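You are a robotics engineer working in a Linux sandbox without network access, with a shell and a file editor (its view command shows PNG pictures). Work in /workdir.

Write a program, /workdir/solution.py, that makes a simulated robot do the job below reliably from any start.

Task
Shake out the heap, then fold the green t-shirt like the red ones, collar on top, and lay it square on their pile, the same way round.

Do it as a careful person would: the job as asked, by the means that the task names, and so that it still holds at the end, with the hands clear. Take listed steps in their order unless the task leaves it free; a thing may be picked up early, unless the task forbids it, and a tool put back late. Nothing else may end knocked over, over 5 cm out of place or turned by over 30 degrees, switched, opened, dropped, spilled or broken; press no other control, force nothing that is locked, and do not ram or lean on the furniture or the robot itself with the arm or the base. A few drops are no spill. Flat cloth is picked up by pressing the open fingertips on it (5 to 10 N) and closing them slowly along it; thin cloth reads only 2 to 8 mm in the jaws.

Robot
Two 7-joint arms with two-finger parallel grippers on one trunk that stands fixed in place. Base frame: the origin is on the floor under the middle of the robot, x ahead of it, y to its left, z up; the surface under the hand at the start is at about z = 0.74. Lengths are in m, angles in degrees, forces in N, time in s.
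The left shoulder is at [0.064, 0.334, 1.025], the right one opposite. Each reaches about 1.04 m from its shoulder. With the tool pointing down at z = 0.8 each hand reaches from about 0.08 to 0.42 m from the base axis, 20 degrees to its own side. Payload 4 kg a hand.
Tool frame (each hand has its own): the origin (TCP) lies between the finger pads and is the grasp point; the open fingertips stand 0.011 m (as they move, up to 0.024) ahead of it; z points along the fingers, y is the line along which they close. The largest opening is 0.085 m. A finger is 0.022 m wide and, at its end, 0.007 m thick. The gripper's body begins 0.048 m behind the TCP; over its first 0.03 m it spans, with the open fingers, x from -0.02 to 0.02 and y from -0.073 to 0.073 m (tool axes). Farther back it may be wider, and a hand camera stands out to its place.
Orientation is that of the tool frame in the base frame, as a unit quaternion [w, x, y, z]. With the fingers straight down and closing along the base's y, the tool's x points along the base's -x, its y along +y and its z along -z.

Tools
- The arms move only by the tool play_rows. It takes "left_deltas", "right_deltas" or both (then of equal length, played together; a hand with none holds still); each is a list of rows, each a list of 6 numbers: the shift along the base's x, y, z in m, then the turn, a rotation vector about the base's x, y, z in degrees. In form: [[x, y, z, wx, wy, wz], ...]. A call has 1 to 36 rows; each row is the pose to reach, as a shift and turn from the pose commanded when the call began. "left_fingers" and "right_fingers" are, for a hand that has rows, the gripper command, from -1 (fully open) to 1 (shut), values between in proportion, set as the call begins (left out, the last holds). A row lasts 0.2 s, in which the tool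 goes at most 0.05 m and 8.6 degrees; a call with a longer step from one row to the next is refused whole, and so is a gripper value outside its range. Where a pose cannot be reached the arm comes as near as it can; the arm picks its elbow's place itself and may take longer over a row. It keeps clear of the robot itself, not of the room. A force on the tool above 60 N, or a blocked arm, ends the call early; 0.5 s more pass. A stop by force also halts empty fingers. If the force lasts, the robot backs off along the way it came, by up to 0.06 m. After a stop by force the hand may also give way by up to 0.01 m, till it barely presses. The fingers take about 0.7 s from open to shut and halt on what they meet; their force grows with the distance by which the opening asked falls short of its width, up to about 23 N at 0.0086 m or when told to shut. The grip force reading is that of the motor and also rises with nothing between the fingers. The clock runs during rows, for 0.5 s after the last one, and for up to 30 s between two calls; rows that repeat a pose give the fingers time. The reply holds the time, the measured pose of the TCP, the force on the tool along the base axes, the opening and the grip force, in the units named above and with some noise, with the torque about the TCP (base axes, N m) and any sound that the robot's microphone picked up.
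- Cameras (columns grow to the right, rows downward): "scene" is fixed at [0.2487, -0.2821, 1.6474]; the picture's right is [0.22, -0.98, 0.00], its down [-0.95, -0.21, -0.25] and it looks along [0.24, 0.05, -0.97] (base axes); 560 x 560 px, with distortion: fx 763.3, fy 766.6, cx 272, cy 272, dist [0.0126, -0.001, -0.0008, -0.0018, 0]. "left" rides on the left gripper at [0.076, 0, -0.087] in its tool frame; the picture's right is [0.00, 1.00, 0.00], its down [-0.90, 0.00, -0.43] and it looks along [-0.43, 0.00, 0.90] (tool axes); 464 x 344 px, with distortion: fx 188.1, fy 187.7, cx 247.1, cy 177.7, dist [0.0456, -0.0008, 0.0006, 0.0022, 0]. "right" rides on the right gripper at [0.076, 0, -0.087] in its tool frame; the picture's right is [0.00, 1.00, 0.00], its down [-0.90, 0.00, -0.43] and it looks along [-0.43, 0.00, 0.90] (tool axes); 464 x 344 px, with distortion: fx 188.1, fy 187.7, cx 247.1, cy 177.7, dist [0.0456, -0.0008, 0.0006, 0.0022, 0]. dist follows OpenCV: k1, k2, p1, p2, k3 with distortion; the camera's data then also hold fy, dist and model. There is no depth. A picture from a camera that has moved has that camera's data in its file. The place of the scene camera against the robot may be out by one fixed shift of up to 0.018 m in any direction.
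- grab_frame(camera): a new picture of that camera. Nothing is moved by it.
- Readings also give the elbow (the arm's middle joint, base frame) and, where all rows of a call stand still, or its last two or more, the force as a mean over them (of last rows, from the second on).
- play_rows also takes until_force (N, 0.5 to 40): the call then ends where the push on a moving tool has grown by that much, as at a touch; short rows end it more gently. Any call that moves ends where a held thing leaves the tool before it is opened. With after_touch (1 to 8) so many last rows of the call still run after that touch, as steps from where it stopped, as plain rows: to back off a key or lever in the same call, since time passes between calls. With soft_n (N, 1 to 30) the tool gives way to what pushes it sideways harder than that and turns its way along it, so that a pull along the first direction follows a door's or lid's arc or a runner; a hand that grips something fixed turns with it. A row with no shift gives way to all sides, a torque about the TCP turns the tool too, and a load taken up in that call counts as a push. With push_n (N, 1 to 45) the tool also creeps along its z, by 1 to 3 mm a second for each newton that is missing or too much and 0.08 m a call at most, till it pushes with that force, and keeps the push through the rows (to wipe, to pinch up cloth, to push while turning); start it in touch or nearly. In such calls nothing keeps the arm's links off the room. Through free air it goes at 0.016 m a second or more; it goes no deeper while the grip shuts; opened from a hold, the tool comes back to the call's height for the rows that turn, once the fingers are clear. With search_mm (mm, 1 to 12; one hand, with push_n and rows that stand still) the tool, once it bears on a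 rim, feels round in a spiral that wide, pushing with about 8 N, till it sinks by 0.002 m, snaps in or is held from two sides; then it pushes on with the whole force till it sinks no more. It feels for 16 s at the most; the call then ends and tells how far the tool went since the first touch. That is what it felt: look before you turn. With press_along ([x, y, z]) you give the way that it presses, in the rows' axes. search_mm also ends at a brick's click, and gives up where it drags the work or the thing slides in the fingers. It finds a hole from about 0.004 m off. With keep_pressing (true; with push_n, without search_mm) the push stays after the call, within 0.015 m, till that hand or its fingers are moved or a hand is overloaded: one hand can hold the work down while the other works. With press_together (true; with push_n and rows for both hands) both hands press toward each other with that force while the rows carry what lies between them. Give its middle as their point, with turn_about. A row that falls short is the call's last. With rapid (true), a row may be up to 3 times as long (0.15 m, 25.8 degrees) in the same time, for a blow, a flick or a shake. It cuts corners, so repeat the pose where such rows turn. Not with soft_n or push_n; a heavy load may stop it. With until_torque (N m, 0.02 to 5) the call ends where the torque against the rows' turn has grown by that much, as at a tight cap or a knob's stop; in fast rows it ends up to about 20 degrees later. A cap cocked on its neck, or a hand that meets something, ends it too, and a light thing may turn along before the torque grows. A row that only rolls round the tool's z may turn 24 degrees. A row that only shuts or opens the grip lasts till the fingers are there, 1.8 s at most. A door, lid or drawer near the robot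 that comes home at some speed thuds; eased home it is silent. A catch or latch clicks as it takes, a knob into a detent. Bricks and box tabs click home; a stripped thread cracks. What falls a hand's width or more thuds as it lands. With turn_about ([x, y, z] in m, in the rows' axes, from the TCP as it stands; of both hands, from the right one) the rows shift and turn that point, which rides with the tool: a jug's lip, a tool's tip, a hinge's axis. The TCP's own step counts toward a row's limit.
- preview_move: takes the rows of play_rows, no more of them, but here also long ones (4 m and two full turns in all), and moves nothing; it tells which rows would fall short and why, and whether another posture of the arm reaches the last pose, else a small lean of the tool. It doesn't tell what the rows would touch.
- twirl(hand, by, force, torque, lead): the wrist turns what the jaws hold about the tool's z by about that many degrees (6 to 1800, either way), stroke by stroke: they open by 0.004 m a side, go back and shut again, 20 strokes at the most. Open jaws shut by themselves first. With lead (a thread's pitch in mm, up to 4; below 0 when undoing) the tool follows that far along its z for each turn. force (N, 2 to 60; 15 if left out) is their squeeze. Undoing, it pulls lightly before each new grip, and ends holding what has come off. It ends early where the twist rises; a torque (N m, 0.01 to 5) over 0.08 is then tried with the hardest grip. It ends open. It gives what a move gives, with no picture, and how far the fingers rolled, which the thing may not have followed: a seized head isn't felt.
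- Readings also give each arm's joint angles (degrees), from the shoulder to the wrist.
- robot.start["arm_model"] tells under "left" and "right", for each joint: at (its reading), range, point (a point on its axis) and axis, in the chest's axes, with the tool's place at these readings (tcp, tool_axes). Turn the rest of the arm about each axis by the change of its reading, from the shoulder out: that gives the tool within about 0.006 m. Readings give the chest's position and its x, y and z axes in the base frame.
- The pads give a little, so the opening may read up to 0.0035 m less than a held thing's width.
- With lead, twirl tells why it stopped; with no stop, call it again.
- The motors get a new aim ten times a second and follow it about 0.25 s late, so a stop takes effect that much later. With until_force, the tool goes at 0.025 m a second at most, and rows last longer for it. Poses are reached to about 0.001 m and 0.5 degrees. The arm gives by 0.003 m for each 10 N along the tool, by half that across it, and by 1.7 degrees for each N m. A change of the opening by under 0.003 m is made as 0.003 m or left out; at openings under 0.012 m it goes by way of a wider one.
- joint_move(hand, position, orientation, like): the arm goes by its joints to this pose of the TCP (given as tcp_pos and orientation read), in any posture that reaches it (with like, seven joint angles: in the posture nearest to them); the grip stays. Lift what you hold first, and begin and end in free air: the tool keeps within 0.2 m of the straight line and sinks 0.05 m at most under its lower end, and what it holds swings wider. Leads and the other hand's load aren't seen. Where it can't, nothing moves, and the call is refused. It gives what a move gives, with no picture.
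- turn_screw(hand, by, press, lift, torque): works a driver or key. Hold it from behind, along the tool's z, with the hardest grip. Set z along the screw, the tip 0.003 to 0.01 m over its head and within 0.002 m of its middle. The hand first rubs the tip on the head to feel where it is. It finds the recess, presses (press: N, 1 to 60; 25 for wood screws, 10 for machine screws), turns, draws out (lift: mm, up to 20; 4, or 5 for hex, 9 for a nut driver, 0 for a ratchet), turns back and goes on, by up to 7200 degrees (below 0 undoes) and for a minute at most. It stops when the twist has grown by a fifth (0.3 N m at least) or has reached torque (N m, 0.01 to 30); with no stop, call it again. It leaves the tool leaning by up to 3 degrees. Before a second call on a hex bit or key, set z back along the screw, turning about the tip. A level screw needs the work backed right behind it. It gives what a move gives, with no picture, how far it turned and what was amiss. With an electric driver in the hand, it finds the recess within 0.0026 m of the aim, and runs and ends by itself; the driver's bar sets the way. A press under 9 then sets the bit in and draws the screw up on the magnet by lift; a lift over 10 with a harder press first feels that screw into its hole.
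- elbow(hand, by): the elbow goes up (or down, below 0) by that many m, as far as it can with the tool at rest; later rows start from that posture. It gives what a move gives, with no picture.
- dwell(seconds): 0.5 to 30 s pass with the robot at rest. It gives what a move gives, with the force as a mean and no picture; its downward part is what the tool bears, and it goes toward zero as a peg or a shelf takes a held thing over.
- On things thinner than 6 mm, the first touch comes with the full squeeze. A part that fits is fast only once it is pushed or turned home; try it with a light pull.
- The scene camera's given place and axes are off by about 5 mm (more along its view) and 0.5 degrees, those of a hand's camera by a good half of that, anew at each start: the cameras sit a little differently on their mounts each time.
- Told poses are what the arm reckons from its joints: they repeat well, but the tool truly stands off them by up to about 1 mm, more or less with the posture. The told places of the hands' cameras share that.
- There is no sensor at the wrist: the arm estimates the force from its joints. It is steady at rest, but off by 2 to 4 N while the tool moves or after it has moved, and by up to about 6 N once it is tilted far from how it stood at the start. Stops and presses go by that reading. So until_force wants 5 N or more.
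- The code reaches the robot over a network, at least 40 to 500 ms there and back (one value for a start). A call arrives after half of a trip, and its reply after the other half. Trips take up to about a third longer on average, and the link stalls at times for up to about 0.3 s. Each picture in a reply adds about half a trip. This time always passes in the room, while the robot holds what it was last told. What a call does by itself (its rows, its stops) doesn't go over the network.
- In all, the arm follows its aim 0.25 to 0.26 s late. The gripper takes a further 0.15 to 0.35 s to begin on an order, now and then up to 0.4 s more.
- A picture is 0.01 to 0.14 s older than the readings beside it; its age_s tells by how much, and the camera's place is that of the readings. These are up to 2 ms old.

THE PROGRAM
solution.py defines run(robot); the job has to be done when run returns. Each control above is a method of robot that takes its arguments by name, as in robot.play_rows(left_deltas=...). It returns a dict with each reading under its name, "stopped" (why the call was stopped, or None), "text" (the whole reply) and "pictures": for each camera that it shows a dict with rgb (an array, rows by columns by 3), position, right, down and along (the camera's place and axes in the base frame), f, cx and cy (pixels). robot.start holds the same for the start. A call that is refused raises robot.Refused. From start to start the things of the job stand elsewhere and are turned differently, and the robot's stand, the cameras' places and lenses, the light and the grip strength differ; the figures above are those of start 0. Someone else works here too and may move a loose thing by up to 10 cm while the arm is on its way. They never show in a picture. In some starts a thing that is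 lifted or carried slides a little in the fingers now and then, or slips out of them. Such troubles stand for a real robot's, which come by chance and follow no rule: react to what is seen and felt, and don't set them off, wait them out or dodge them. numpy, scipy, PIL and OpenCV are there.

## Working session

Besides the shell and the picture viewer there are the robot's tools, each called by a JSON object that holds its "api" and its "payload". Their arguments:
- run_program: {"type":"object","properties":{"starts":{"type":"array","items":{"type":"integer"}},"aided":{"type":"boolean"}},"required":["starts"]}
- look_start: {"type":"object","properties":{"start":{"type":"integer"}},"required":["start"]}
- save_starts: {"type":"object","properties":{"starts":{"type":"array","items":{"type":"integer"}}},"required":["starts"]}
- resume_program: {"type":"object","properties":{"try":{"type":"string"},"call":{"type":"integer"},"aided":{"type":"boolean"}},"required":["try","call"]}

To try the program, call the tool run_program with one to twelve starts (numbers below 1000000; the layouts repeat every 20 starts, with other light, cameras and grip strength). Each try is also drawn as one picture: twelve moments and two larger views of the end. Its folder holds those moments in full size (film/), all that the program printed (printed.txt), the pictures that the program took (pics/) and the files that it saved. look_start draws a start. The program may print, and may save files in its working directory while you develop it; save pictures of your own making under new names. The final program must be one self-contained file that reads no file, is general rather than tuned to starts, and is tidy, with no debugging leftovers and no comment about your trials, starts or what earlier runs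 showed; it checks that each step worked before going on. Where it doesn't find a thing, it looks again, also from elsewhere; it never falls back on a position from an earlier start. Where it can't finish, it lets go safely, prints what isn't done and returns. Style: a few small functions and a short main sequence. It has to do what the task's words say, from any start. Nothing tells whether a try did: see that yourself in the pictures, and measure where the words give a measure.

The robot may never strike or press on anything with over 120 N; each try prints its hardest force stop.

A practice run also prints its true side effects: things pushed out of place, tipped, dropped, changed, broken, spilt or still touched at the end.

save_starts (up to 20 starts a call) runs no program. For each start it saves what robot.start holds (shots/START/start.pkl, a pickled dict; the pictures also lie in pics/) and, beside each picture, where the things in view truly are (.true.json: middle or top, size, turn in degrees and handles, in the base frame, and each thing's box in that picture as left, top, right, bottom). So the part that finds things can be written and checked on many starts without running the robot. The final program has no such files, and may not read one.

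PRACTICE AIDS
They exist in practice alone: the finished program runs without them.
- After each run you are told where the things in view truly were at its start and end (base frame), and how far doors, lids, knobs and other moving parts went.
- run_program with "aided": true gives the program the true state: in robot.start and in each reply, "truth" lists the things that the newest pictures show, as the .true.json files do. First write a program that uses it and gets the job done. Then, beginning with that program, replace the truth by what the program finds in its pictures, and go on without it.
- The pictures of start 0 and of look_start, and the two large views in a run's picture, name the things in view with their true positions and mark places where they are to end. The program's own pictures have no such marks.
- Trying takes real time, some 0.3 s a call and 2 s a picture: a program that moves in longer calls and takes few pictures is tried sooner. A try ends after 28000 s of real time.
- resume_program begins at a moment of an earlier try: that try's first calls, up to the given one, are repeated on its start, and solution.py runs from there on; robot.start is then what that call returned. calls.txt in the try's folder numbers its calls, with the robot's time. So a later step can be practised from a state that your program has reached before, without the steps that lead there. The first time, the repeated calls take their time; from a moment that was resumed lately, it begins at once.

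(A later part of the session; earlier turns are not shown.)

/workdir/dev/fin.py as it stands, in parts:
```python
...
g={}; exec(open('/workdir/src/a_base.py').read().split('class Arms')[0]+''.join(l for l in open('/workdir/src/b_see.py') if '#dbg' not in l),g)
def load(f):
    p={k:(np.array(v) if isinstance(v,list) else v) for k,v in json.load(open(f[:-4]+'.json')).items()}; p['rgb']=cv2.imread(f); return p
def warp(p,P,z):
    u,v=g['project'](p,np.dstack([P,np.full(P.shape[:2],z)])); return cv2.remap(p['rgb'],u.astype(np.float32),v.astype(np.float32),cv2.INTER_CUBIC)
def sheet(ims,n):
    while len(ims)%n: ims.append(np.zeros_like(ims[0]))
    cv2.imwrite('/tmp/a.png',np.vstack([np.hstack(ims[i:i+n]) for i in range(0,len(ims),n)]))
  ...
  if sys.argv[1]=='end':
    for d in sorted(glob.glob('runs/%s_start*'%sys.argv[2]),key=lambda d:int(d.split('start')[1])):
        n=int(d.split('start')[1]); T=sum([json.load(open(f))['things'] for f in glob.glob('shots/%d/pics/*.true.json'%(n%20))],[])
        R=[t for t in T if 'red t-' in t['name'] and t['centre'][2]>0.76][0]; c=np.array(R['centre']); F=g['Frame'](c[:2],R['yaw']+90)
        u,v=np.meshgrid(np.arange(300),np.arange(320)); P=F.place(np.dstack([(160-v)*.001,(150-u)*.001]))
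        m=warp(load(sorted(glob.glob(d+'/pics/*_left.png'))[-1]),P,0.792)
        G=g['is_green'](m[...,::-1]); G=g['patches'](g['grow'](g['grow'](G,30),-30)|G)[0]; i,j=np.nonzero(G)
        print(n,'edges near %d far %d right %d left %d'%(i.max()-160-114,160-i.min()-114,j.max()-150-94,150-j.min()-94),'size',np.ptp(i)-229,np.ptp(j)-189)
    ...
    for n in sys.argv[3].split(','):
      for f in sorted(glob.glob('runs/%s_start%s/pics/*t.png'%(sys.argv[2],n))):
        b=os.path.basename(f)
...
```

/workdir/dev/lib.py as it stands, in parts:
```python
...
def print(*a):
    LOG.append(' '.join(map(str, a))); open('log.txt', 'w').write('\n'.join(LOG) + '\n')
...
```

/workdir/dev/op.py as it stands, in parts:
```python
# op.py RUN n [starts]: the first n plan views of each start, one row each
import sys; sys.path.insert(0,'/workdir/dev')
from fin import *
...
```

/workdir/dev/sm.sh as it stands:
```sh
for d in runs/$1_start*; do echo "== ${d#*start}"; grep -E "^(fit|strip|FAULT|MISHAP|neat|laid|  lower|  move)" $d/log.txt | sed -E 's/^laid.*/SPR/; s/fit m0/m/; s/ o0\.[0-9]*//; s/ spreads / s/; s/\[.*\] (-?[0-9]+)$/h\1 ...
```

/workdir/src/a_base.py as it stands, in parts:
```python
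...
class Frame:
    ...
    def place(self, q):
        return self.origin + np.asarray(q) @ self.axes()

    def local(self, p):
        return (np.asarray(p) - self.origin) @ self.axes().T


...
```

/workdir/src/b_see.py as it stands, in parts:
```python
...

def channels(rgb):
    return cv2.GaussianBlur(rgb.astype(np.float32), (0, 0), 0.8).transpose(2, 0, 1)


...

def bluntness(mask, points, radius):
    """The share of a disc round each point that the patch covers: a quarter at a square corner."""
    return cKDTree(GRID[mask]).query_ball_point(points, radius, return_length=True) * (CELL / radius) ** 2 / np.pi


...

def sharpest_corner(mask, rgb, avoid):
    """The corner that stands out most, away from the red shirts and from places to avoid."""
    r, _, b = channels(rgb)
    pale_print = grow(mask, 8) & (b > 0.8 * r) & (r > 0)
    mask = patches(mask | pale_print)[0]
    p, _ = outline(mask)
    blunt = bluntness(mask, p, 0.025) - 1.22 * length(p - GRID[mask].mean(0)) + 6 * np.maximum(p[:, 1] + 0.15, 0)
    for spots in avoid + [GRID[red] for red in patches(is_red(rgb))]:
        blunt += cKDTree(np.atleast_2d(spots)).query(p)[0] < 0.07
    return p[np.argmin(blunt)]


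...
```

View /tmp/b.png

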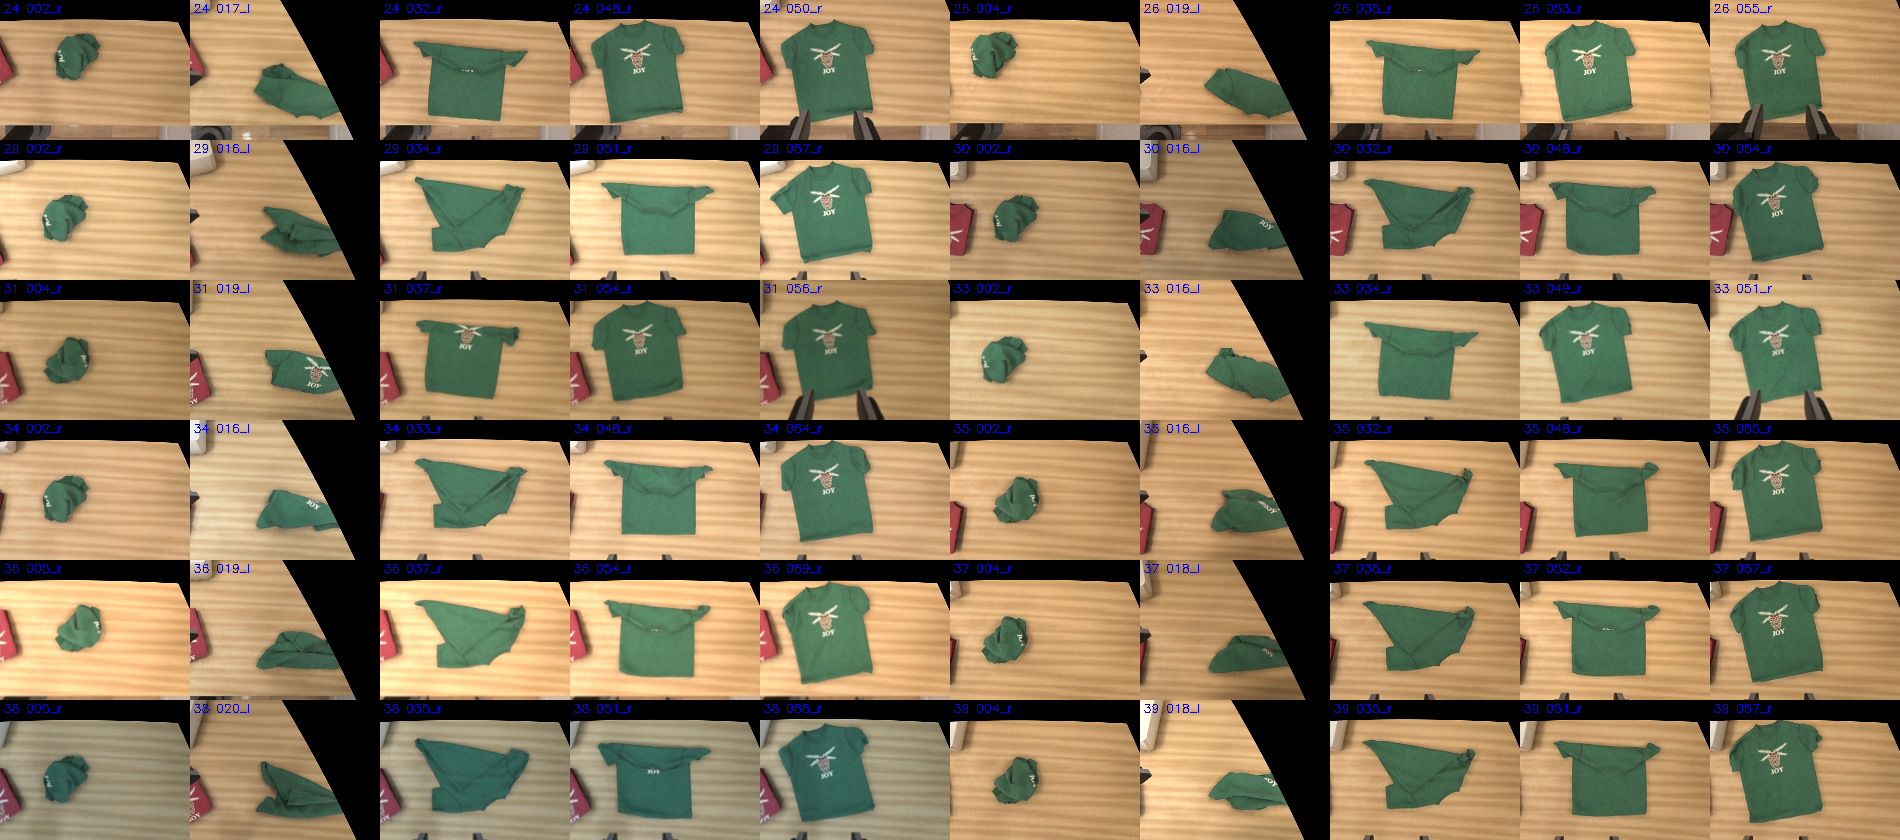

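View /tmp/a.png

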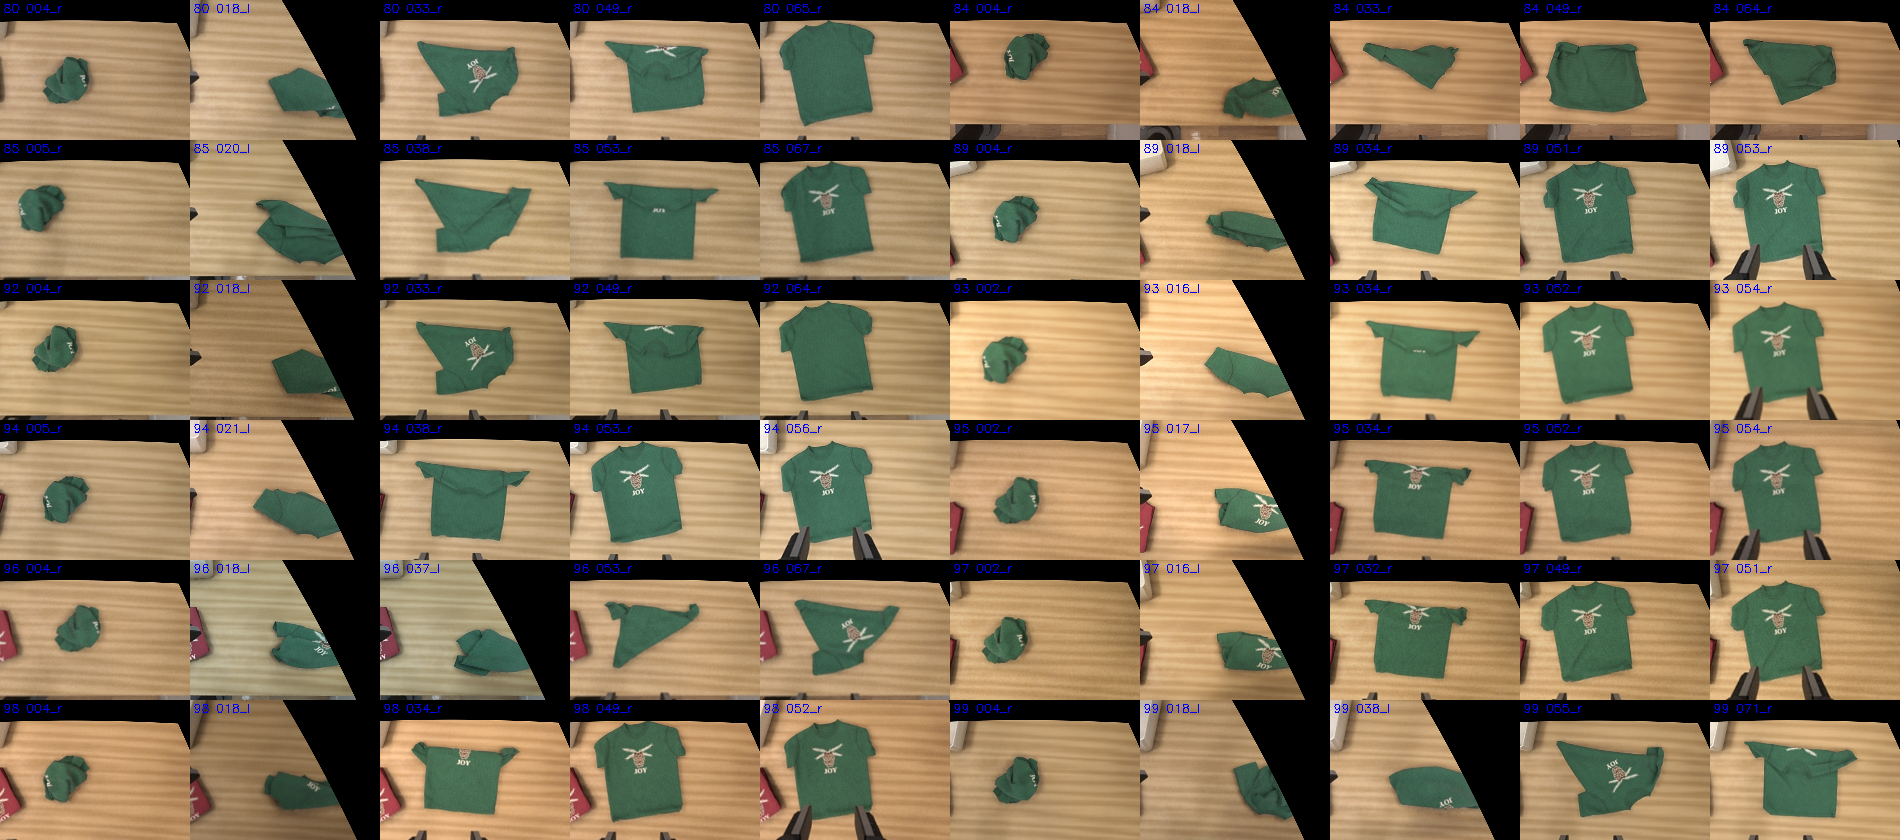

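```bash
cd /workdir; cat > dev/fq.py <<'E'
# fq.py RUN starts: the flat shirt and the three views of the pile
import sys; sys.path.insert(0,'/workdir/dev')
from fin import *
ims=[]; u,v=np.meshgrid(np.arange(300),np.arange(270))
for n in sys.argv[2].split(','):
    d='runs/%s_start%s'%(sys.argv[1],n); T=sum([json.load(open(f))['things'] for f in glob.glob('shots/%d/pics/*.true.json'%(int(n)%20))],[])
    R=[t for t in T if 'red t-' in t['name'] and t['centre'][2]>0.76][0]; F=g['Frame'](R['centre'][:2],R['yaw']+90)
    ims.append(warp(load(sorted(glob.glob(d+'/pics/*_right.png'))[-1]),g['Frame']([.54,-.41],10).place(np.dstack([(135-v)*.0019,(150-u)*.0019])),0.743)); cv2.putText(ims[-1],n,(3,14),0,0.5,(255,0,0),1)
    for f in sorted(glob.glob(d+'/pics/*_left.png'))[-3:]: ims.append(warp(load(f),F.place(np.dstack([(135-v)*.0015,(150-u)*.0015])),0.79))
sheet(ims,4)
E
python dev/fq.py 026 96,84,99,92,80
```

```text
(no output)
```

View /tmp/a.png

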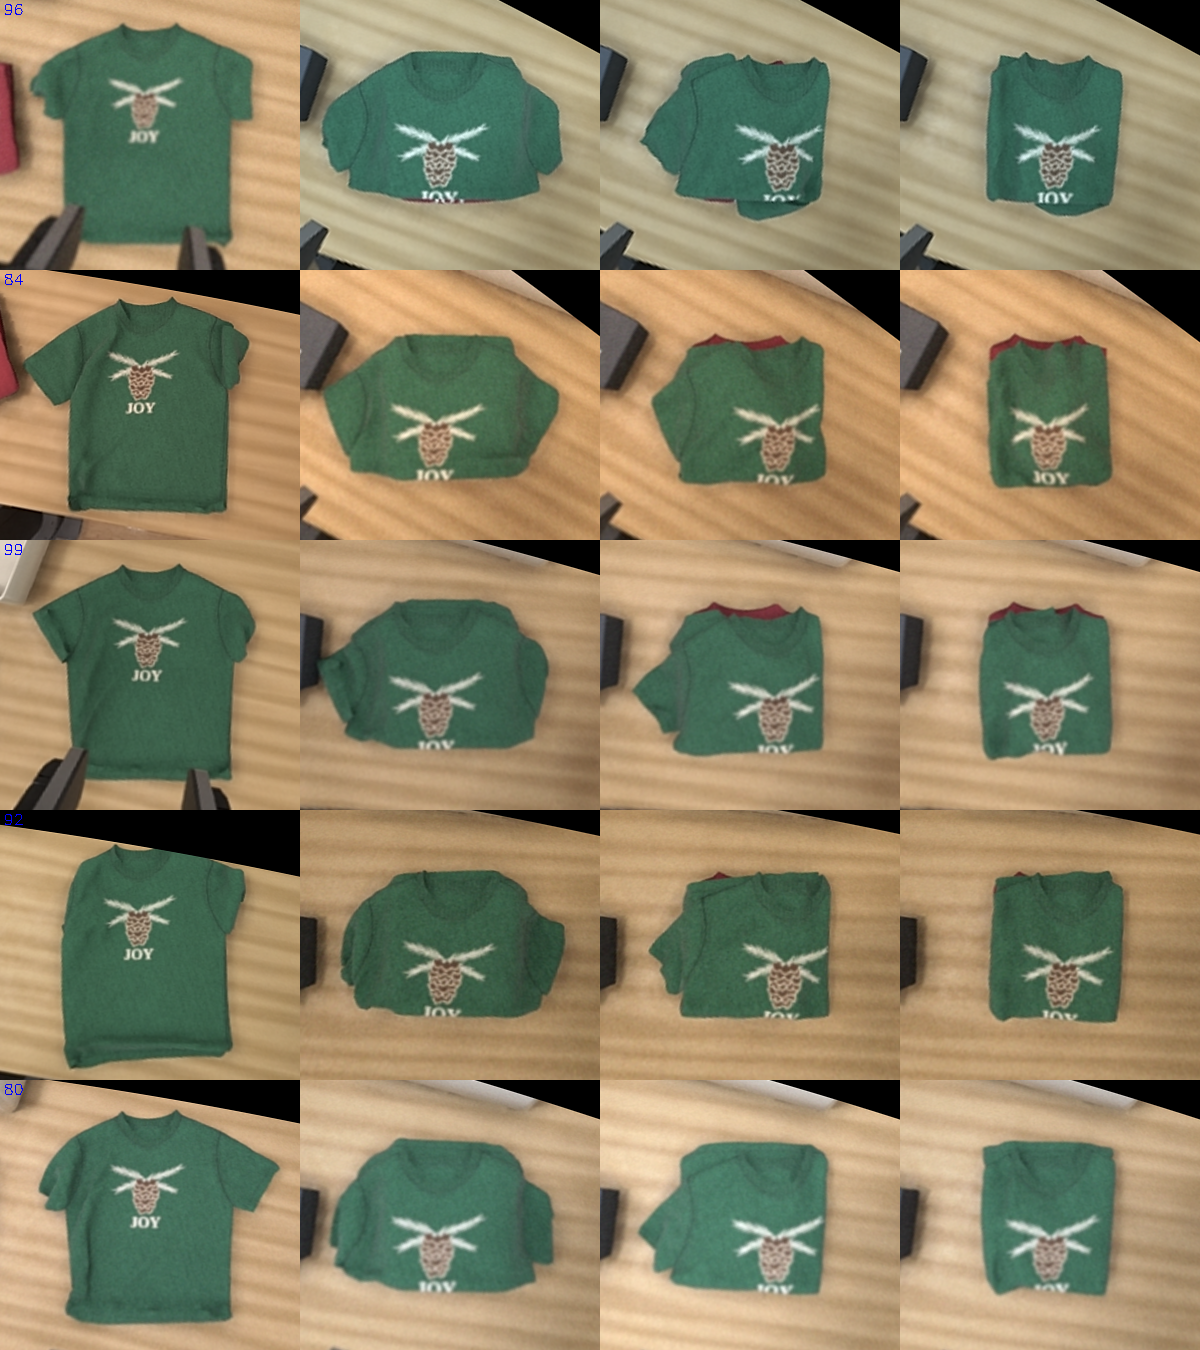

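```bash
cd /workdir; for r in 023 024 025; do python dev/ev.py $r | sed -E "s/fits.*//; s/print [0-9]+ bare False//g; s/ +/ /g" | paste -sd' ' | sed -E 's/ ([0-9]+ gaps)/\n\1/g' | sed -E 's/ cor .*//' | grep -v "gaps res"; done; grep -n "play_rows\|grab" runs/026_start99/calls.txt | sed -n '118,150p' | cut -d: -f2 | paste -sd'|'
```

```text
24 gaps 3.7 3.1 4.3 4.3 res [ -8 66 2 115] [ 4 15 -4 66] [ 3 5 -7 1]   hem [69, 29] [-29, -32] neck [103, -9, 7] top 41
26 gaps 4.3 5.9 6.7 3.5 res [-15 60 6 90] [-15 22 0 64] [-9 9 4 4]   hem [100, 24] [100, -16] neck [98, -13, 14] top 39
29 gaps 6.0 5.3 4.5 4.0 res [-12 66 -1 101] [-11 21 -2 75] [-4 2 0 5]   hem [97, 26] [109, -31] neck [94, -1, 14] top 40
30 gaps 4.8 4.8 4.8 6.1 res [ -8 63 -4 103] [-6 22 -7 72] [-3 6 -7 9]   hem [94, 43] [85, -21] neck [89, -1, 13] top 36
31 gaps 4.9 6.7 4.3 4.3 res [ -9 54 1 100] [-7 23 1 55] [-2 3 0 12]   hem [90, 41] [93, -12] neck [103, -7, 14] top 32
33 gaps 4.8 5.5 6.4 4.4 res [-12 68 5 84] [-12 25 6 53] [-6 9 7 4]   hem [93, 31] [96, -18] neck [109, -17, 10] top 32
34 gaps 6.4 6.8 4.4 5.6 res [ -5 59 -6 103] [-4 17 -7 65] [ 1 -1 -5 11]   hem [101, 43] [98, -16] neck [101, 3, 14] top 35
35 gaps 6.7 4.3 5.6 4.8 res [-10 57 -5 85] [-6 19 -4 58] [-1 2 -5 6]   hem [80, 39] [92, -16] neck [95, -1, 8] top 34
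36 gaps 4.4 6.4 4.4 4.8 res [-12 67 0 102] [-11 20 -4 72] [-7 -1 -4 6]   hem [83, 29] [81, -6] neck [99, 6, 7] top 44
37 gaps 6.8 4.4 4.4 4.4 res [-17 56 6 89] [-19 21 8 66] [-17 9 6 1]   hem [99, 24] [111, -11] neck [107, -6, 12] top 32
38 gaps 7.1 6.0 5.2 5.2 res [-15 54 -2 89] [-13 21 0 50] [-8 3 2 7]   hem [99, 41] [106, -28] neck [103, 10, 7] top 37
39 gaps 6.0 5.3 6.8 4.1 res [-18 60 9 92] [-14 19 9 73] [-12 4 1 6]   hem [108, 56] [86, -35] neck [108, 4, 4] top 31
40 gaps 5.9 6.3 6.3 5.9 res [-11 63 5 101] [-4 22 4 49] [-3 2 4 7]   hem [87, 24] [103, -32] neck [103, 3, 8] top 35
41 gaps 5.2 4.8 6.0 4.4 res [-9 50 0 99] [-12 21 -1 66] [-10 6 -1 8]   hem [89, 16] [83, -2] neck [104, -11, 10] top 35
42 gaps 6.4 6.4 4.8 4.4 res [-8 55 -4 96] [-8 21 -4 74] [-2 -1 -2 10]   hem [97, 54] [97, -17] neck [99, 3, 11] top 34
43 gaps 6.5 6.5 res [ -7 61 3 100]   hem [-53, -378] [-30, -688] neck [148, -537, -35] top -5
44 gaps 6.6 4.3 5.5 4.3 res [-12 64 -3 93] [-11 18 -2 67] [-8 3 -6 -2]   hem [-323, -411] [-304, -429] neck [-43, -291, -36] top 5
46 gaps 6.5 3.7 6.5 3.7 res [-7 65 -3 84] [-3 20 -8 53]   hem [-254, -248] [-408, -517] neck [-141, -494, -36] top -13
47 gaps 5.9 4.3 4.3 5.1 res [-13 63 -2 70] [-7 25 -3 66] [-3 10 -2 2]   hem [88, 19] [89, -15] neck [108, -9, 6] top 40
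48 gaps 4.3 3.9 4.3 5.5 res [-10 64 7 96] [-3 22 4 58] [-0 7 2 3]   hem [59, 4] [94, -33] neck [105, -7, 2] top 41
50 gaps 6.4 3.8 4.5 6.1 res [ -8 56 5 106] [-10 22 3 80] [-4 7 0 9]   hem [-123, -198] [114, -114] neck [165, -432, -41] top -2
51 gaps 7.2 4.4 5.5 3.2 res [-12 55 5 95] [-11 15 4 79] [-5 -3 -2 6]   hem [92, 33] [80, -18] neck [105, 7, 5] top 41
53 gaps 6.5 5.9 5.1 5.9 res [-9 72 -1 84] [-1 23 -1 67] [ 5 9 -1 2]   hem [83, 36] [92, -52] neck [99, -2, 4] top 36
62 gaps 6.4 4.8 5.2 4.4 res [-14 54 0 95] [-12 22 -2 59] [-12 8 -2 1]   hem [96, 34] [95, -20] neck [104, -3, 9] top 34
64 gaps 5.1 4.4 6.5 4.7 res [-17 58 3 101] [-16 22 3 73] [-12 10 7 3]   hem [91, 46] [109, -26] neck [108, -13, 15] top 35
65 gaps 8.4 6.3 4.9 3.5 res [-10 54 5 92] [-10 20 5 79] [-5 6 4 10]   hem [89, 41] [76, -13] neck [110, 2, 1] top 30
66 gaps 4.6 7.6 4.6 3.4 res [-9 61 -8 87] [-6 20 -7 60] [-1 3 -8 5]   hem [80, 25] [104, -41] neck [91, -4, 10] top 35
69 gaps 3.6 4.8 6.0 6.3 res [-9 60 -1 99] [-4 23 -5 51] [-0 12 -3 -2]   hem [75, 7] [102, -30] neck [96, -5, 10] top 38
70 gaps 6.0 3.9 3.9 4.4 res [-5 53 -9 87] [ -7 21 -10 38] [ 0 4 -10 6]   hem [82, 43] [90, -2] neck [97, -9, 20] top 43
71 gaps 7.2 6.0 6.4 4.8 res [-14 64 5 85] [-12 20 5 57] [-9 3 4 3]   hem [96, 32] [98, -18] neck [111, -6, 10] top 33
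75 gaps 5.1 3.8 5.1 6.1 res [-10 56 -7 84] [ -7 18 -11 61] [-4 5 -9 -2]   hem [82, 18] [16, 6] neck [99, -5, 7] top 39
78 gaps 5.1 6.4 5.8 3.2 res [-9 59 -5 92] [-9 17 -3 73] [-7 -0 -5 9]   hem [100, 47] [113, -41] neck [96, -6, 11] top 34
122 337.2 s play_rows|123 339.0 s play_rows|124 341.2 s play_rows|125 342.6 s play_rows|126 343.8 s play_rows|127 347.2 s play_rows|128 347.4 s grab_frame
```

```bash
cd /workdir; sh dev/sm.sh 025 | sed -E 's/ a\.[0-9]+//g; s/neat size.*/NEAT/' | cut -c1-700; grep grab runs/026_start99/calls.txt | paste -sd'|'; grep grab runs/026_start96/calls.txt | tail -5| paste -sd'|'
```

```text
== 60
m.15 a0.02 t.00 e.00 u0 s0 h293|strip .35 .91|  move ['left'] speed 2.2 miss .01 None [[49.9, 70.6, -28.5, 47.0, 9.4|  move ['left'] speed 1.0 miss .01 None [[50.3, 69.0, -28.4, 46.0, 9.4|m.26 a0.03 t.73 e.00 u0 s0 h331|m.37 a0.09 t.00 e.67 u0 s0 h271|SPR|m.52 a0.11 t.89 e.23 u0 s1 h177|SPR|m.43 a0.11 t.86 e.23 u0 s2 h178|SPR|m.54 a0.11 t.96 e.27 u0 s3 h179|SPR|m.50 a0.11 t.96 e.24 u0 s4 h181|strip .39 .90|m.26 a0.05 t.00 e.33 u0 s0 h230|m.32 a0.09 t.02 e.32 u0 s0 h280|SPR|m.42 a0.11 t.53 e.39 u1 s1 h-11|SPR|m.39 a0.11 t.37 e.30 u1 s2 h353|SPR|m.46 a0.11 t.71 e.20 u0 s3 h198|SPR|m.42 a0.11 t.05 e.84 u0 s4 h190|strip .44 .83|m.43 a0.07 t.88 e.00 u0 s0 h316
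== 62
m.17 a0.02 t.01 e.00 u0 s0 h237|strip .26 1.00|strip .38 .84|m.22 a0.03 t.65 e.00 u0 s0 h3|m.42 a0.10 t.79 e.00 u1 s0 h341|m.47 a0.09 t.61 e.31 u0 s0 h256|strip .43 .83|m.36 a0.06 t.00 e.48 u0 s0 h229|m.57 a0.12 t.79 e.88 u1 s0 h271|m.32 a0.07 t.55 e.00 u0 s0 h316|strip .47 .86|m.49 a0.08 t.90 e.00 u0 s0 h313|m.53 a0.10 t.00 e.94 u1 s0 h175|SPR|m.73 a0.12 t.95 e.97 u1 s1 h189|NEAT
== 64
m.14 a0.02 t.00 e.00 u0 s0 h20|strip .29 .98|strip .42 .85|m.37 a0.07 t.64 e.00 u0 s0 h313|m.45 a0.09 t.00 e.94 u1 s0 h174|SPR|m.72 a0.12 t.93 e.94 u1 s1 h190|NEAT
== 65
m.15 a0.02 t.00 e.00 u0 s0 h12|strip .21 1.02|strip .34 .87|m.35 a0.07 t.27 e.00 u1 s0 h46|m.34 a0.08 t.00 e.52 u0 s0 h178|m.27 a0.06 t.00 e.00 u1 s0 h42|strip .44 .85|m.50 a0.10 t.00 e.75 u0 s0 h173|SPR|m.66 a0.13 t.92 e.75 u0 s1 h193|strip .39 .87|m.46 a0.07 t.84 e.00 u0 s0 h51|m.46 a0.09 t.00 e.89 u1 s0 h183|SPR|m.68 a0.13 t.88 e.85 u1 s1 h189|NEAT
== 66
m.16 a0.02 t.00 e.00 u0 s0 h130|strip .36 .93|strip .42 .87|m.52 a0.09 t.95 e.00 u0 s0 h37|m.52 a0.10 t.00 e.96 u0 s0 h179|SPR|m.71 a0.13 t.91 e.87 u1 s1 h190|NEAT
== 69
m.17 a0.02 t.00 e.00 u0 s0 h196|strip .39 .89|m.45 a0.09 t.94 e.00 u0 s0 h310|m.51 a0.10 t.00 e.96 u0 s0 h177|SPR|m.72 a0.13 t.96 e.96 u1 s1 h189|NEAT
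== 70
m.17 a0.02 t.01 e.00 u0 s0 h57|strip .30 .93|strip .40 .80|m.51 a0.09 t.93 e.00 u1 s0 h39|m.54 a0.10 t.00 e.95 u0 s0 h180|SPR|m.74 a0.13 t.95 e.95 u0 s1 h193|strip .41 .83|m.45 a0.08 t.95 e.00 u0 s0 h45|m.45 a0.09 t.00 e.77 u0 s0 h269|m.31 a0.05 t.00 e.49 u0 s0 h218|SPR|m.57 a0.12 t.90 e.39 u1 s1 h185|SPR|m.61 a0.12 t.80 e.74 u1 s2 h194|NEAT
== 71
m.14 a0.02 t.00 e.00 u0 s0 h267|strip .32 .95|strip .37 .86|m.23 a0.04 t.68 e.00 u0 s0 h289|m.40 a0.07 t.00 e.74 u0 s0 h156|m.39 a0.09 t.83 e.00 u0 s0 h320|strip .43 .82|m.48 a0.08 t.94 e.00 u0 s0 h315|m.52 a0.10 t.00 e.93 u1 s0 h176|SPR|m.73 a0.13 t.95 e.91 u1 s1 h188|NEAT
== 72
m.16 a0.02 t.01 e.00 u0 s0 h119|strip .36 .88|m.41 a0.08 t.93 e.00 u1 s0 h313|m.52 a0.10 t.00 e.90 u0 s0 h176|SPR|m.73 a0.13 t.92 e.85 u0 s1 h191|strip .40 .85|m.35 a0.06 t.67 e.00 u0 s0 h51|  move ['left', 'right'] speed 1.0 miss .01 None [[51.5, 31.7, -10.3, |m.39 a0.09 t.00 e.67 u1 s0 h175|m.27 a0.05 t.10 e.00 u0 s0 h57|strip .41 .88|m.29 a0.05 t.00 e.38 u0 s0 h129|m.29 a0.07 t.00 e.34 u0 s0 h84|SPR|m.49 a0.11 t.94 e.35 u1 s1 h193|SPR|m.47 a0.11 t.71 e.32 u1 s2 h189|SPR|m.43 a0.11 t.78 e.32 u1 s3 h190|SPR|m.46 a0.11 t.80 e.20 u1 s4 h190|strip .40 .96|strip .29 .93|strip .30 .84|m.36 a0.08 t.88 e.00 u1 s0 h307
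== 75
m.17 a0.03 t.00 e.19 u0 s0 h291|strip .36 .87|m.42 a0.10 t.72 e.00 u1 s0 h34|m.49 a0.10 t.00 e.80 u0 s0 h182|SPR|m.74 a0.13 t.91 e.91 u0 s1 h194|strip .37 .90|m.41 a0.07 t.87 e.00 u0 s0 h53|m.37 a0.09 t.00 e.66 u0 s0 h272|m.29 a0.06 t.00 e.55 u0 s0 h125|SPR|m.75 a0.13 t.89 e.69 u1 s1 h185|NEAT
== 76
m.12 a0.02 t.00 e.00 u0 s0 h173|strip .21 1.02|strip .24 .94|strip .32 .86|m.44 a0.09 t.94 e.00 u1 s0 h301|m.48 a0.10 t.00 e.90 u0 s0 h174|SPR|m.73 a0.13 t.87 e.90 u0 s1 h193|strip .36 .91|m.26 a0.04 t.53 e.00 u0 s0 h283|m.44 a0.10 t.74 e.14 u0 s0 h70|m.32 a0.08 t.73 e.00 u0 s0 h50|strip .48 .80|m.54 a0.09 t.96 e.00 u1 s0 h38|m.51 a0.10 t.00 e.81 u0 s0 h178|SPR|m.76 a0.13 t.91 e.93 u0 s1 h191|strip .42 .83|m.51 a0.07 t.95 e.00 u0 s0 h44
== 78
m.14 a0.02 t.00 e.00 u0 s0 h190|strip .38 .89|m.48 a0.09 t.93 e.00 u0 s0 h33|m.51 a0.09 t.00 e.96 u0 s0 h181|SPR|m.74 a0.13 t.94 e.93 u1 s1 h190|NEAT
3 5.8 s grab_frame|13 33.1 s grab_frame|27 69.0 s grab_frame|39 105.5 s grab_frame|51 137.6 s grab_frame|63 174.1 s grab_frame|65 175.6 s grab_frame|77 208.7 s grab_frame|89 245.9 s grab_frame|91 248.2 s grab_frame|93 250.9 s grab_frame|106 287.7 s grab_frame|117 317.8 s grab_frame|128 347.4 s grab_frame
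135 367.0 s grab_frame|137 368.3 s grab_frame|148 400.5 s grab_frame|158 429.2 s grab_frame|168 456.4 s grab_frame
```

```bash
cd /workdir; cat > dev/cor.py <<'E'
import sys; sys.path.insert(0,'/workdir/dev')
from fin import *
GRID=g['GRID']; ims=[]
from scipy import ndimage
for d in sorted(sum([glob.glob('runs/%s_start*'%r) for r in sys.argv[1].split(',')],[]),key=lambda d:d):
    n=int(d.split('start')[1]); f=[f for f in sorted(glob.glob(d+'/pics/*_right.png')) if '/000' not in f][0]
    rgb=warp(load(f),GRID,0.743)[...,::-1].copy(); m=g['patches'](g['is_green'](rgb))[0]
    T=sum([json.load(open(f))['things'] for f in glob.glob('shots/%d/pics/*.true.json'%(n%20))],[]); G=[t for t in T if t['name'].startswith('green')][0]; c=np.array(G['centre'][:2]); A=G['neck'][0]<c[0]
    r,_,b=g['channels'](rgb); mask=g['patches'](m|(g['grow'](m,8)&(b>.8*r)&(r>0)))[0]; p,_=g['outline'](mask)
    B=g['bluntness'](mask,p,.025); D=g['length'](p-GRID[mask].mean(0)); s=B-1.22*D
    k=np.flatnonzero(s==ndimage.minimum_filter1d(s,15,mode='wrap')); k=k[np.argsort(s[k])][:3]
    print(d[5:],'A' if A else 'B',*['%s b%.2f d%.3f s%.3f |'%(((p[i]-c)*(1 if A else -1)*1000).round().astype(int),B[i],D[i],s[i]) for i in k],((g['sharpest_corner'](m,rgb,[])-c)*(1 if A else -1)*1000).round())
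    if n in (80,92,95,97,84,85):
        u,v=np.meshgrid(np.arange(300),np.arange(300)); im=warp(load(f),c+np.dstack([(150-v)*.001,(150-u)*.001]),.743)
        for j,i in enumerate(k): cv2.putText(im,str(j),tuple(int(x) for x in (150-1000*(p[i]-c))[::-1]),0,.5,(0,0,255),2)
        cv2.putText(im,str(n),(3,14),0,0.5,(255,0,0),1); ims.append(im)
sheet(ims,6)
E
python dev/cor.py 023,024,026 | sort -k2,2 -s
```

```text
023_start31 A [-42 105] b0.34 d0.112 s0.202 | [ 86 -78] b0.37 d0.118 s0.227 | [103   6] b0.39 d0.104 s0.260 | [-42. 105.]
023_start35 A [-40 110] b0.33 d0.113 s0.197 | [ 86 -76] b0.36 d0.117 s0.219 | [104  13] b0.39 d0.103 s0.264 | [-40. 110.]
023_start36 A [-39 107] b0.34 d0.114 s0.199 | [109   7] b0.35 d0.105 s0.226 | [ 89 -79] b0.38 d0.117 s0.234 | [-39. 107.]
023_start37 A [-39 112] b0.33 d0.113 s0.190 | [ 89 -75] b0.36 d0.119 s0.220 | [107  16] b0.40 d0.103 s0.271 | [-39. 112.]
023_start39 A [-41 115] b0.33 d0.115 s0.188 | [ 87 -73] b0.37 d0.119 s0.228 | [105  16] b0.38 d0.105 s0.255 | [-41. 115.]
024_start40 A [-40 109] b0.34 d0.113 s0.202 | [ 86 -78] b0.37 d0.119 s0.221 | [100 -54] b0.41 d0.116 s0.271 | [-40. 109.]
024_start41 A [-39 111] b0.35 d0.115 s0.210 | [ 87 -78] b0.37 d0.119 s0.224 | [107  13] b0.38 d0.105 s0.253 | [-39. 111.]
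024_start43 A [-45 109] b0.34 d0.114 s0.200 | [ 83 -79] b0.35 d0.119 s0.209 | [100  15] b0.39 d0.102 s0.264 | [-45. 109.]
024_start47 A [-37 111] b0.33 d0.115 s0.192 | [ 91 -77] b0.37 d0.119 s0.228 | [110  11] b0.38 d0.105 s0.252 | [-37. 111.]
024_start48 A [-42 112] b0.35 d0.115 s0.210 | [ 84 -80] b0.37 d0.120 s0.228 | [-98  64] b0.40 d0.114 s0.260 | [-42. 112.]
024_start51 A [-44 104] b0.34 d0.114 s0.203 | [ 84 -84] b0.38 d0.119 s0.232 | [104   4] b0.38 d0.106 s0.250 | [-44. 104.]
026_start80 A [ 86 -80] b0.37 d0.121 s0.222 | [-38 113] b0.37 d0.115 s0.229 | [106  15] b0.39 d0.106 s0.256 | [ 86. -80.]
026_start92 A [-42 110] b0.35 d0.113 s0.216 | [ 88 -76] b0.36 d0.119 s0.218 | [105  16] b0.37 d0.103 s0.243 | [-42. 110.]
026_start95 A [-42 109] b0.36 d0.113 s0.219 | [ 84 -78] b0.38 d0.118 s0.235 | [103  10] b0.39 d0.104 s0.258 | [-42. 109.]
026_start96 A [-39 111] b0.35 d0.114 s0.209 | [ 89 -76] b0.37 d0.118 s0.222 | [109  11] b0.36 d0.106 s0.236 | [-39. 111.]
026_start97 A [-39 110] b0.35 d0.111 s0.213 | [ 87 -74] b0.36 d0.117 s0.222 | [106  13] b0.39 d0.103 s0.261 | [-39. 110.]
026_start99 A [-39 112] b0.35 d0.114 s0.209 | [ 87 -77] b0.37 d0.119 s0.224 | [106  13] b0.38 d0.105 s0.251 | [-39. 112.]
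023_start24 B [-39 111] b0.32 d0.114 s0.185 | [ 87 -78] b0.36 d0.119 s0.215 | [-81  85] b0.41 d0.116 s0.270 | [-39. 111.]
023_start26 B [-45 113] b0.35 d0.114 s0.211 | [ 79 -73] b0.36 d0.118 s0.221 | [97 12] b0.37 d0.106 s0.240 | [-45. 113.]
023_start29 B [-47 105] b0.34 d0.114 s0.205 | [ 81 -83] b0.36 d0.119 s0.214 | [101   8] b0.38 d0.106 s0.248 | [-47. 105.]
023_start30 B [-45 108] b0.33 d0.114 s0.193 | [ 83 -79] b0.36 d0.118 s0.214 | [103   9] b0.37 d0.105 s0.245 | [-45. 108.]
023_start33 B [-39 109] b0.35 d0.115 s0.208 | [ 87 -81] b0.37 d0.118 s0.229 | [108   7] b0.36 d0.106 s0.236 | [-39. 109.]
023_start34 B [-43 109] b0.33 d0.115 s0.190 | [ 85 -81] b0.37 d0.119 s0.221 | [106   7] b0.37 d0.107 s0.241 | [-43. 109.]
023_start38 B [-110   15] b0.28 d0.113 s0.145 | [-83 107] b0.31 d0.133 s0.147 | [-111   47] b0.30 d0.121 s0.153 | [-110.   15.]
024_start42 B [-45 106] b0.35 d0.115 s0.212 | [ 83 -82] b0.37 d0.119 s0.228 | [103   3] b0.37 d0.107 s0.242 | [-45. 106.]
024_start44 B [-41 103] b0.33 d0.113 s0.193 | [ 85 -81] b0.37 d0.116 s0.229 | [104   7] b0.37 d0.103 s0.247 | [-41. 103.]
024_start45 B [-39 107] b0.33 d0.115 s0.191 | [107   3] b0.36 d0.106 s0.231 | [ 85 -81] b0.38 d0.116 s0.239 | [-39. 107.]
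024_start46 B [-39 109] b0.35 d0.116 s0.207 | [ 83 -80] b0.36 d0.117 s0.217 | [105   5] b0.37 d0.107 s0.244 | [-39. 109.]
024_start50 B [-39 110] b0.34 d0.115 s0.204 | [ 89 -79] b0.37 d0.118 s0.228 | [110  11] b0.36 d0.106 s0.236 | [-39. 110.]
024_start53 B [-41 103] b0.34 d0.115 s0.201 | [ 85 -86] b0.36 d0.118 s0.221 | [107   1] b0.36 d0.107 s0.228 | [-41. 103.]
026_start84 B [-41 106] b0.32 d0.113 s0.182 | [ 83 -81] b0.37 d0.117 s0.227 | [104   7] b0.38 d0.104 s0.250 | [-41. 106.]
026_start85 B [-39 108] b0.36 d0.118 s0.217 | [ 89 -84] b0.37 d0.120 s0.229 | [106   8] b0.38 d0.106 s0.248 | [-39. 108.]
026_start89 B [-41 111] b0.33 d0.116 s0.189 | [ 87 -80] b0.36 d0.120 s0.217 | [108   7] b0.39 d0.107 s0.255 | [-41. 111.]
026_start93 B [-39 111] b0.33 d0.114 s0.195 | [ 87 -75] b0.37 d0.117 s0.228 | [107   9] b0.36 d0.104 s0.237 | [-39. 111.]
026_start94 B [-39 111] b0.34 d0.116 s0.197 | [ 87 -81] b0.37 d0.120 s0.227 | [108  12] b0.38 d0.106 s0.252 | [-39. 111.]
026_start98 B [-43 109] b0.33 d0.113 s0.194 | [ 83 -77] b0.36 d0.117 s0.218 | [103   9] b0.37 d0.104 s0.244 | [-43. 109.]
```

View /tmp/a.png

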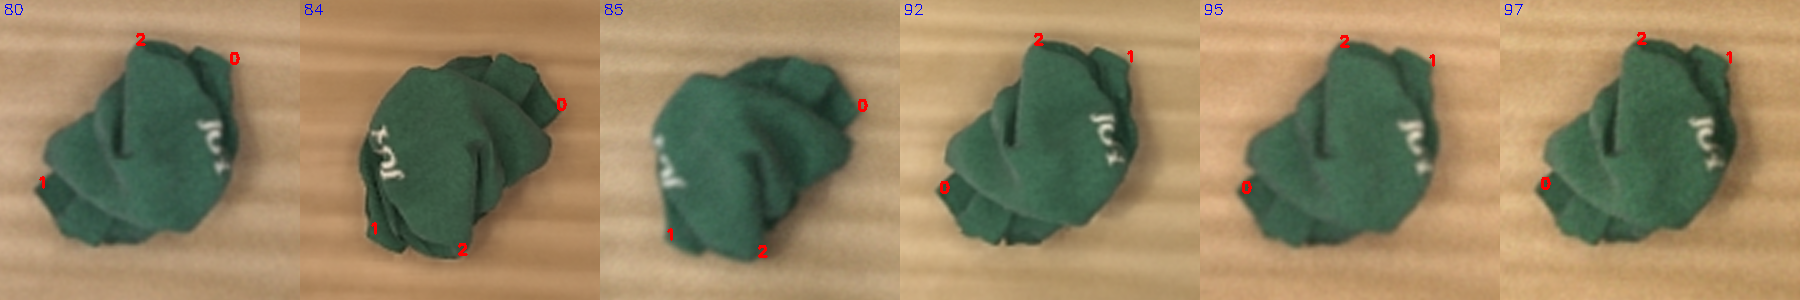

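```bash
cd /workdir; cat > dev/cor2.py <<'E'
import sys; sys.path.insert(0,'/workdir/dev')
from fin import *
GRID=g['GRID']; D=[]
for d in sorted(sum([glob.glob('runs/%s_start*'%r) for r in sys.argv[1].split(',')],[])):
    n=int(d.split('start')[1]); f=[f for f in sorted(glob.glob(d+'/pics/*_right.png')) if '/000' not in f][0]
    rgb=warp(load(f),GRID,0.743)[...,::-1].copy(); m=g['patches'](g['is_green'](rgb))[0]
    T=sum([json.load(open(f))['things'] for f in glob.glob('shots/%d/pics/*.true.json'%(n%20))],[]); G=[t for t in T if t['name'].startswith('green')][0]; c=np.array(G['centre'][:2]); A=G['neck'][0]<c[0]
    r,_,b=g['channels'](rgb); mask=g['patches'](m|(g['grow'](m,8)&(b>.8*r)&(r>0)))[0]; p,_=g['outline'](mask)
    good=g['length']((p-c)*(1 if A else -1)-[-.041,.109])<.02
    if n==38: print(38,m.sum(),mask.sum()); continue
    D.append((n,mask,p,good))
for R in (.008,.012,.016,.02,.025,.032,.04,.05):
    B=[g['bluntness'](mask,p,R) for n,mask,p,good in D]
    for w in (.5,.9,1.22,2):
        M=[]
        for b,(n,mask,p,good) in zip(B,D):
            s=b-w*g['length'](p-GRID[mask].mean(0)); M.append(s[~good].min()-s[good].min())
        print('R',R,'w',w,'mean %.3f sd %.3f min %.3f z %.1f'%(np.mean(M),np.std(M),min(M),np.mean(M)/np.std(M)))
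E
python dev/cor2.py 023,024,025,026
cat > dev/met.py <<'E'
# met.py RUN starts : measures of each survey picture
import sys; sys.path.insert(0,'/workdir/dev')
from fin import *
GRID=g['GRID']
for n in sys.argv[2].split(','):
  out=[]
  for f in sorted(glob.glob('runs/%s_start%s/pics/*_right.png'%(sys.argv[1],n)))[1:]:
    rgb=warp(load(f),GRID,0.743)[...,::-1].copy(); m=g['patches'](g['is_green'](rgb))[0]
    if m.sum()*4e-6<.105: continue
    s=g['fit_shirt'](m); ch=s.local(g['pale_spots'](g['grow'](m,-5),rgb))
    out.append('%s m%.2f t%.2f e%.2f h%d u%d pr%s'%(os.path.basename(f)[:3],s.match,s.collar,s.hem,s.head,g['print_shows'](s,m,rgb),(1000*np.median(ch,0)).round().astype(int) if len(ch)>100 else ''))
  print(n,' | '.join(out))
E
python dev/met.py 026 80,84,85,89,92,93,94,95,96,97,98,99
```

```text
38 7205 8740
R 0.008 w 0.5 mean -0.000 sd 0.016 min -0.032 z -0.0
R 0.008 w 0.9 mean 0.000 sd 0.016 min -0.026 z 0.0
R 0.008 w 1.22 mean 0.000 sd 0.016 min -0.026 z 0.0
R 0.008 w 2 mean -0.001 sd 0.015 min -0.030 z -0.1
R 0.012 w 0.5 mean 0.016 sd 0.012 min -0.011 z 1.3
R 0.012 w 0.9 mean 0.014 sd 0.012 min -0.014 z 1.2
R 0.012 w 1.22 mean 0.013 sd 0.012 min -0.015 z 1.1
R 0.012 w 2 mean 0.010 sd 0.012 min -0.019 z 0.8
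R 0.016 w 0.5 mean 0.020 sd 0.011 min 0.002 z 1.8
R 0.016 w 0.9 mean 0.018 sd 0.011 min -0.001 z 1.6
R 0.016 w 1.22 mean 0.016 sd 0.011 min -0.003 z 1.5
R 0.016 w 2 mean 0.013 sd 0.011 min -0.007 z 1.1
R 0.02 w 0.5 mean 0.024 sd 0.011 min 0.000 z 2.1
R 0.02 w 0.9 mean 0.022 sd 0.012 min -0.002 z 1.9
R 0.02 w 1.22 mean 0.021 sd 0.012 min -0.004 z 1.8
R 0.02 w 2 mean 0.017 sd 0.013 min -0.009 z 1.4
R 0.025 w 0.5 mean 0.023 sd 0.012 min -0.003 z 1.9
R 0.025 w 0.9 mean 0.022 sd 0.012 min -0.006 z 1.8
R 0.025 w 1.22 mean 0.020 sd 0.012 min -0.007 z 1.7
R 0.025 w 2 mean 0.018 sd 0.013 min -0.012 z 1.3
R 0.032 w 0.5 mean 0.008 sd 0.011 min -0.013 z 0.7
R 0.032 w 0.9 mean 0.007 sd 0.011 min -0.015 z 0.7
R 0.032 w 1.22 mean 0.006 sd 0.011 min -0.017 z 0.6
R 0.032 w 2 mean 0.003 sd 0.012 min -0.022 z 0.3
R 0.04 w 0.5 mean -0.021 sd 0.009 min -0.037 z -2.5
R 0.04 w 0.9 mean -0.022 sd 0.009 min -0.040 z -2.5
R 0.04 w 1.22 mean -0.023 sd 0.009 min -0.042 z -2.5
R 0.04 w 2 mean -0.027 sd 0.010 min -0.046 z -2.6
R 0.05 w 0.5 mean -0.042 sd 0.007 min -0.057 z -5.7
R 0.05 w 0.9 mean -0.044 sd 0.008 min -0.059 z -5.5
R 0.05 w 1.22 mean -0.045 sd 0.008 min -0.061 z -5.4
R 0.05 w 2 mean -0.048 sd 0.009 min -0.066 z -5.3
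80 065 m0.74 t0.93 e0.86 h192 u0 pr | 067 m0.73 t0.92 e0.78 h193 u0 pr | 082 m0.63 t0.76 e0.85 h92 u0 pr | 084 m0.64 t0.81 e0.82 h92 u0 pr | 098 m0.67 t0.90 e0.57 h189 u1 pr[153  -8]
84 049 m0.42 t0.86 e0.28 h280 u0 pr | 122 m0.66 t0.87 e0.41 h199 u0 pr | 136 m0.62 t0.94 e0.54 h90 u0 pr | 138 m0.63 t0.95 e0.56 h91 u0 pr | 151 m0.43 t0.00 e0.89 h185 u1 pr[189  -1] | 165 m0.42 t0.00 e0.91 h186 u1 pr[197  -2] | 178 m0.43 t0.00 e0.94 h188 u1 pr[206  -4] | 325 m0.69 t0.93 e0.75 h189 u0 pr | 339 m0.65 t0.93 e0.72 h93 u0 pr | 341 m0.66 t0.92 e0.73 h93 u0 pr | 353 m0.56 t0.71 e0.69 h189 u1 pr[154 -18]
85 053 m0.54 t0.00 e0.96 h177 u1 pr[208   1] | 067 m0.72 t0.96 e0.95 h190 u1 pr[155  -1] | 069 m0.66 t0.96 e0.70 h191 u1 pr[153   0]
89 051 m0.70 t0.92 e0.88 h188 u1 pr[150  -2] | 053 m0.62 t0.93 e0.56 h188 u1 pr[150  -3]
92 064 m0.76 t0.86 e0.93 h191 u0 pr | 066 m0.71 t0.93 e0.69 h192 u0 pr | 081 m0.64 t0.82 e0.85 h95 u0 pr | 096 m0.57 t0.64 e0.91 h189 u1 pr[155 -16] | 110 m0.64 t0.76 e0.94 h193 u1 pr[154  -5] | 112 m0.62 t0.69 e0.94 h193 u1 pr[154  -4]
93 052 m0.75 t0.91 e0.96 h190 u1 pr[157  -2] | 054 m0.68 t0.91 e0.69 h190 u1 pr[155  -1]
94 053 m0.74 t0.96 e0.93 h190 u1 pr[152  -4] | 056 m0.67 t0.94 e0.66 h191 u1 pr[151  -3]
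95 052 m0.71 t0.96 e0.90 h188 u1 pr[153  -4] | 054 m0.66 t0.95 e0.66 h189 u1 pr[150  -3]
96 097 m0.74 t0.90 e0.94 h191 u0 pr | 113 m0.62 t0.89 e0.80 h95 u0 pr | 126 m0.55 t0.65 e0.63 h190 u1 pr[157 -17] | 139 m0.62 t0.90 e0.49 h191 u1 pr[151 -15] | 141 m0.58 t0.64 e0.61 h195 u1 pr[153  -7] | 167 m0.78 t0.92 e0.97 h189 u1 pr[155  -7] | 169 m0.70 t0.93 e0.67 h189 u1 pr[153  -7]
97 049 m0.74 t0.89 e0.86 h189 u1 pr[155  -3] | 051 m0.68 t0.92 e0.68 h189 u1 pr[154  -3]
98 049 m0.74 t0.92 e0.93 h188 u1 pr[156  -3] | 052 m0.67 t0.94 e0.70 h187 u1 pr[155  -4]
99 086 m0.72 t0.93 e0.87 h192 u0 pr | 088 m0.67 t0.95 e0.66 h193 u0 pr | 103 m0.62 t0.86 e0.79 h95 u0 pr | 118 m0.64 t0.86 e0.73 h188 u1 pr[153  -7] | 120 m0.60 t0.93 e0.48 h190 u1 pr[151  -5]
```

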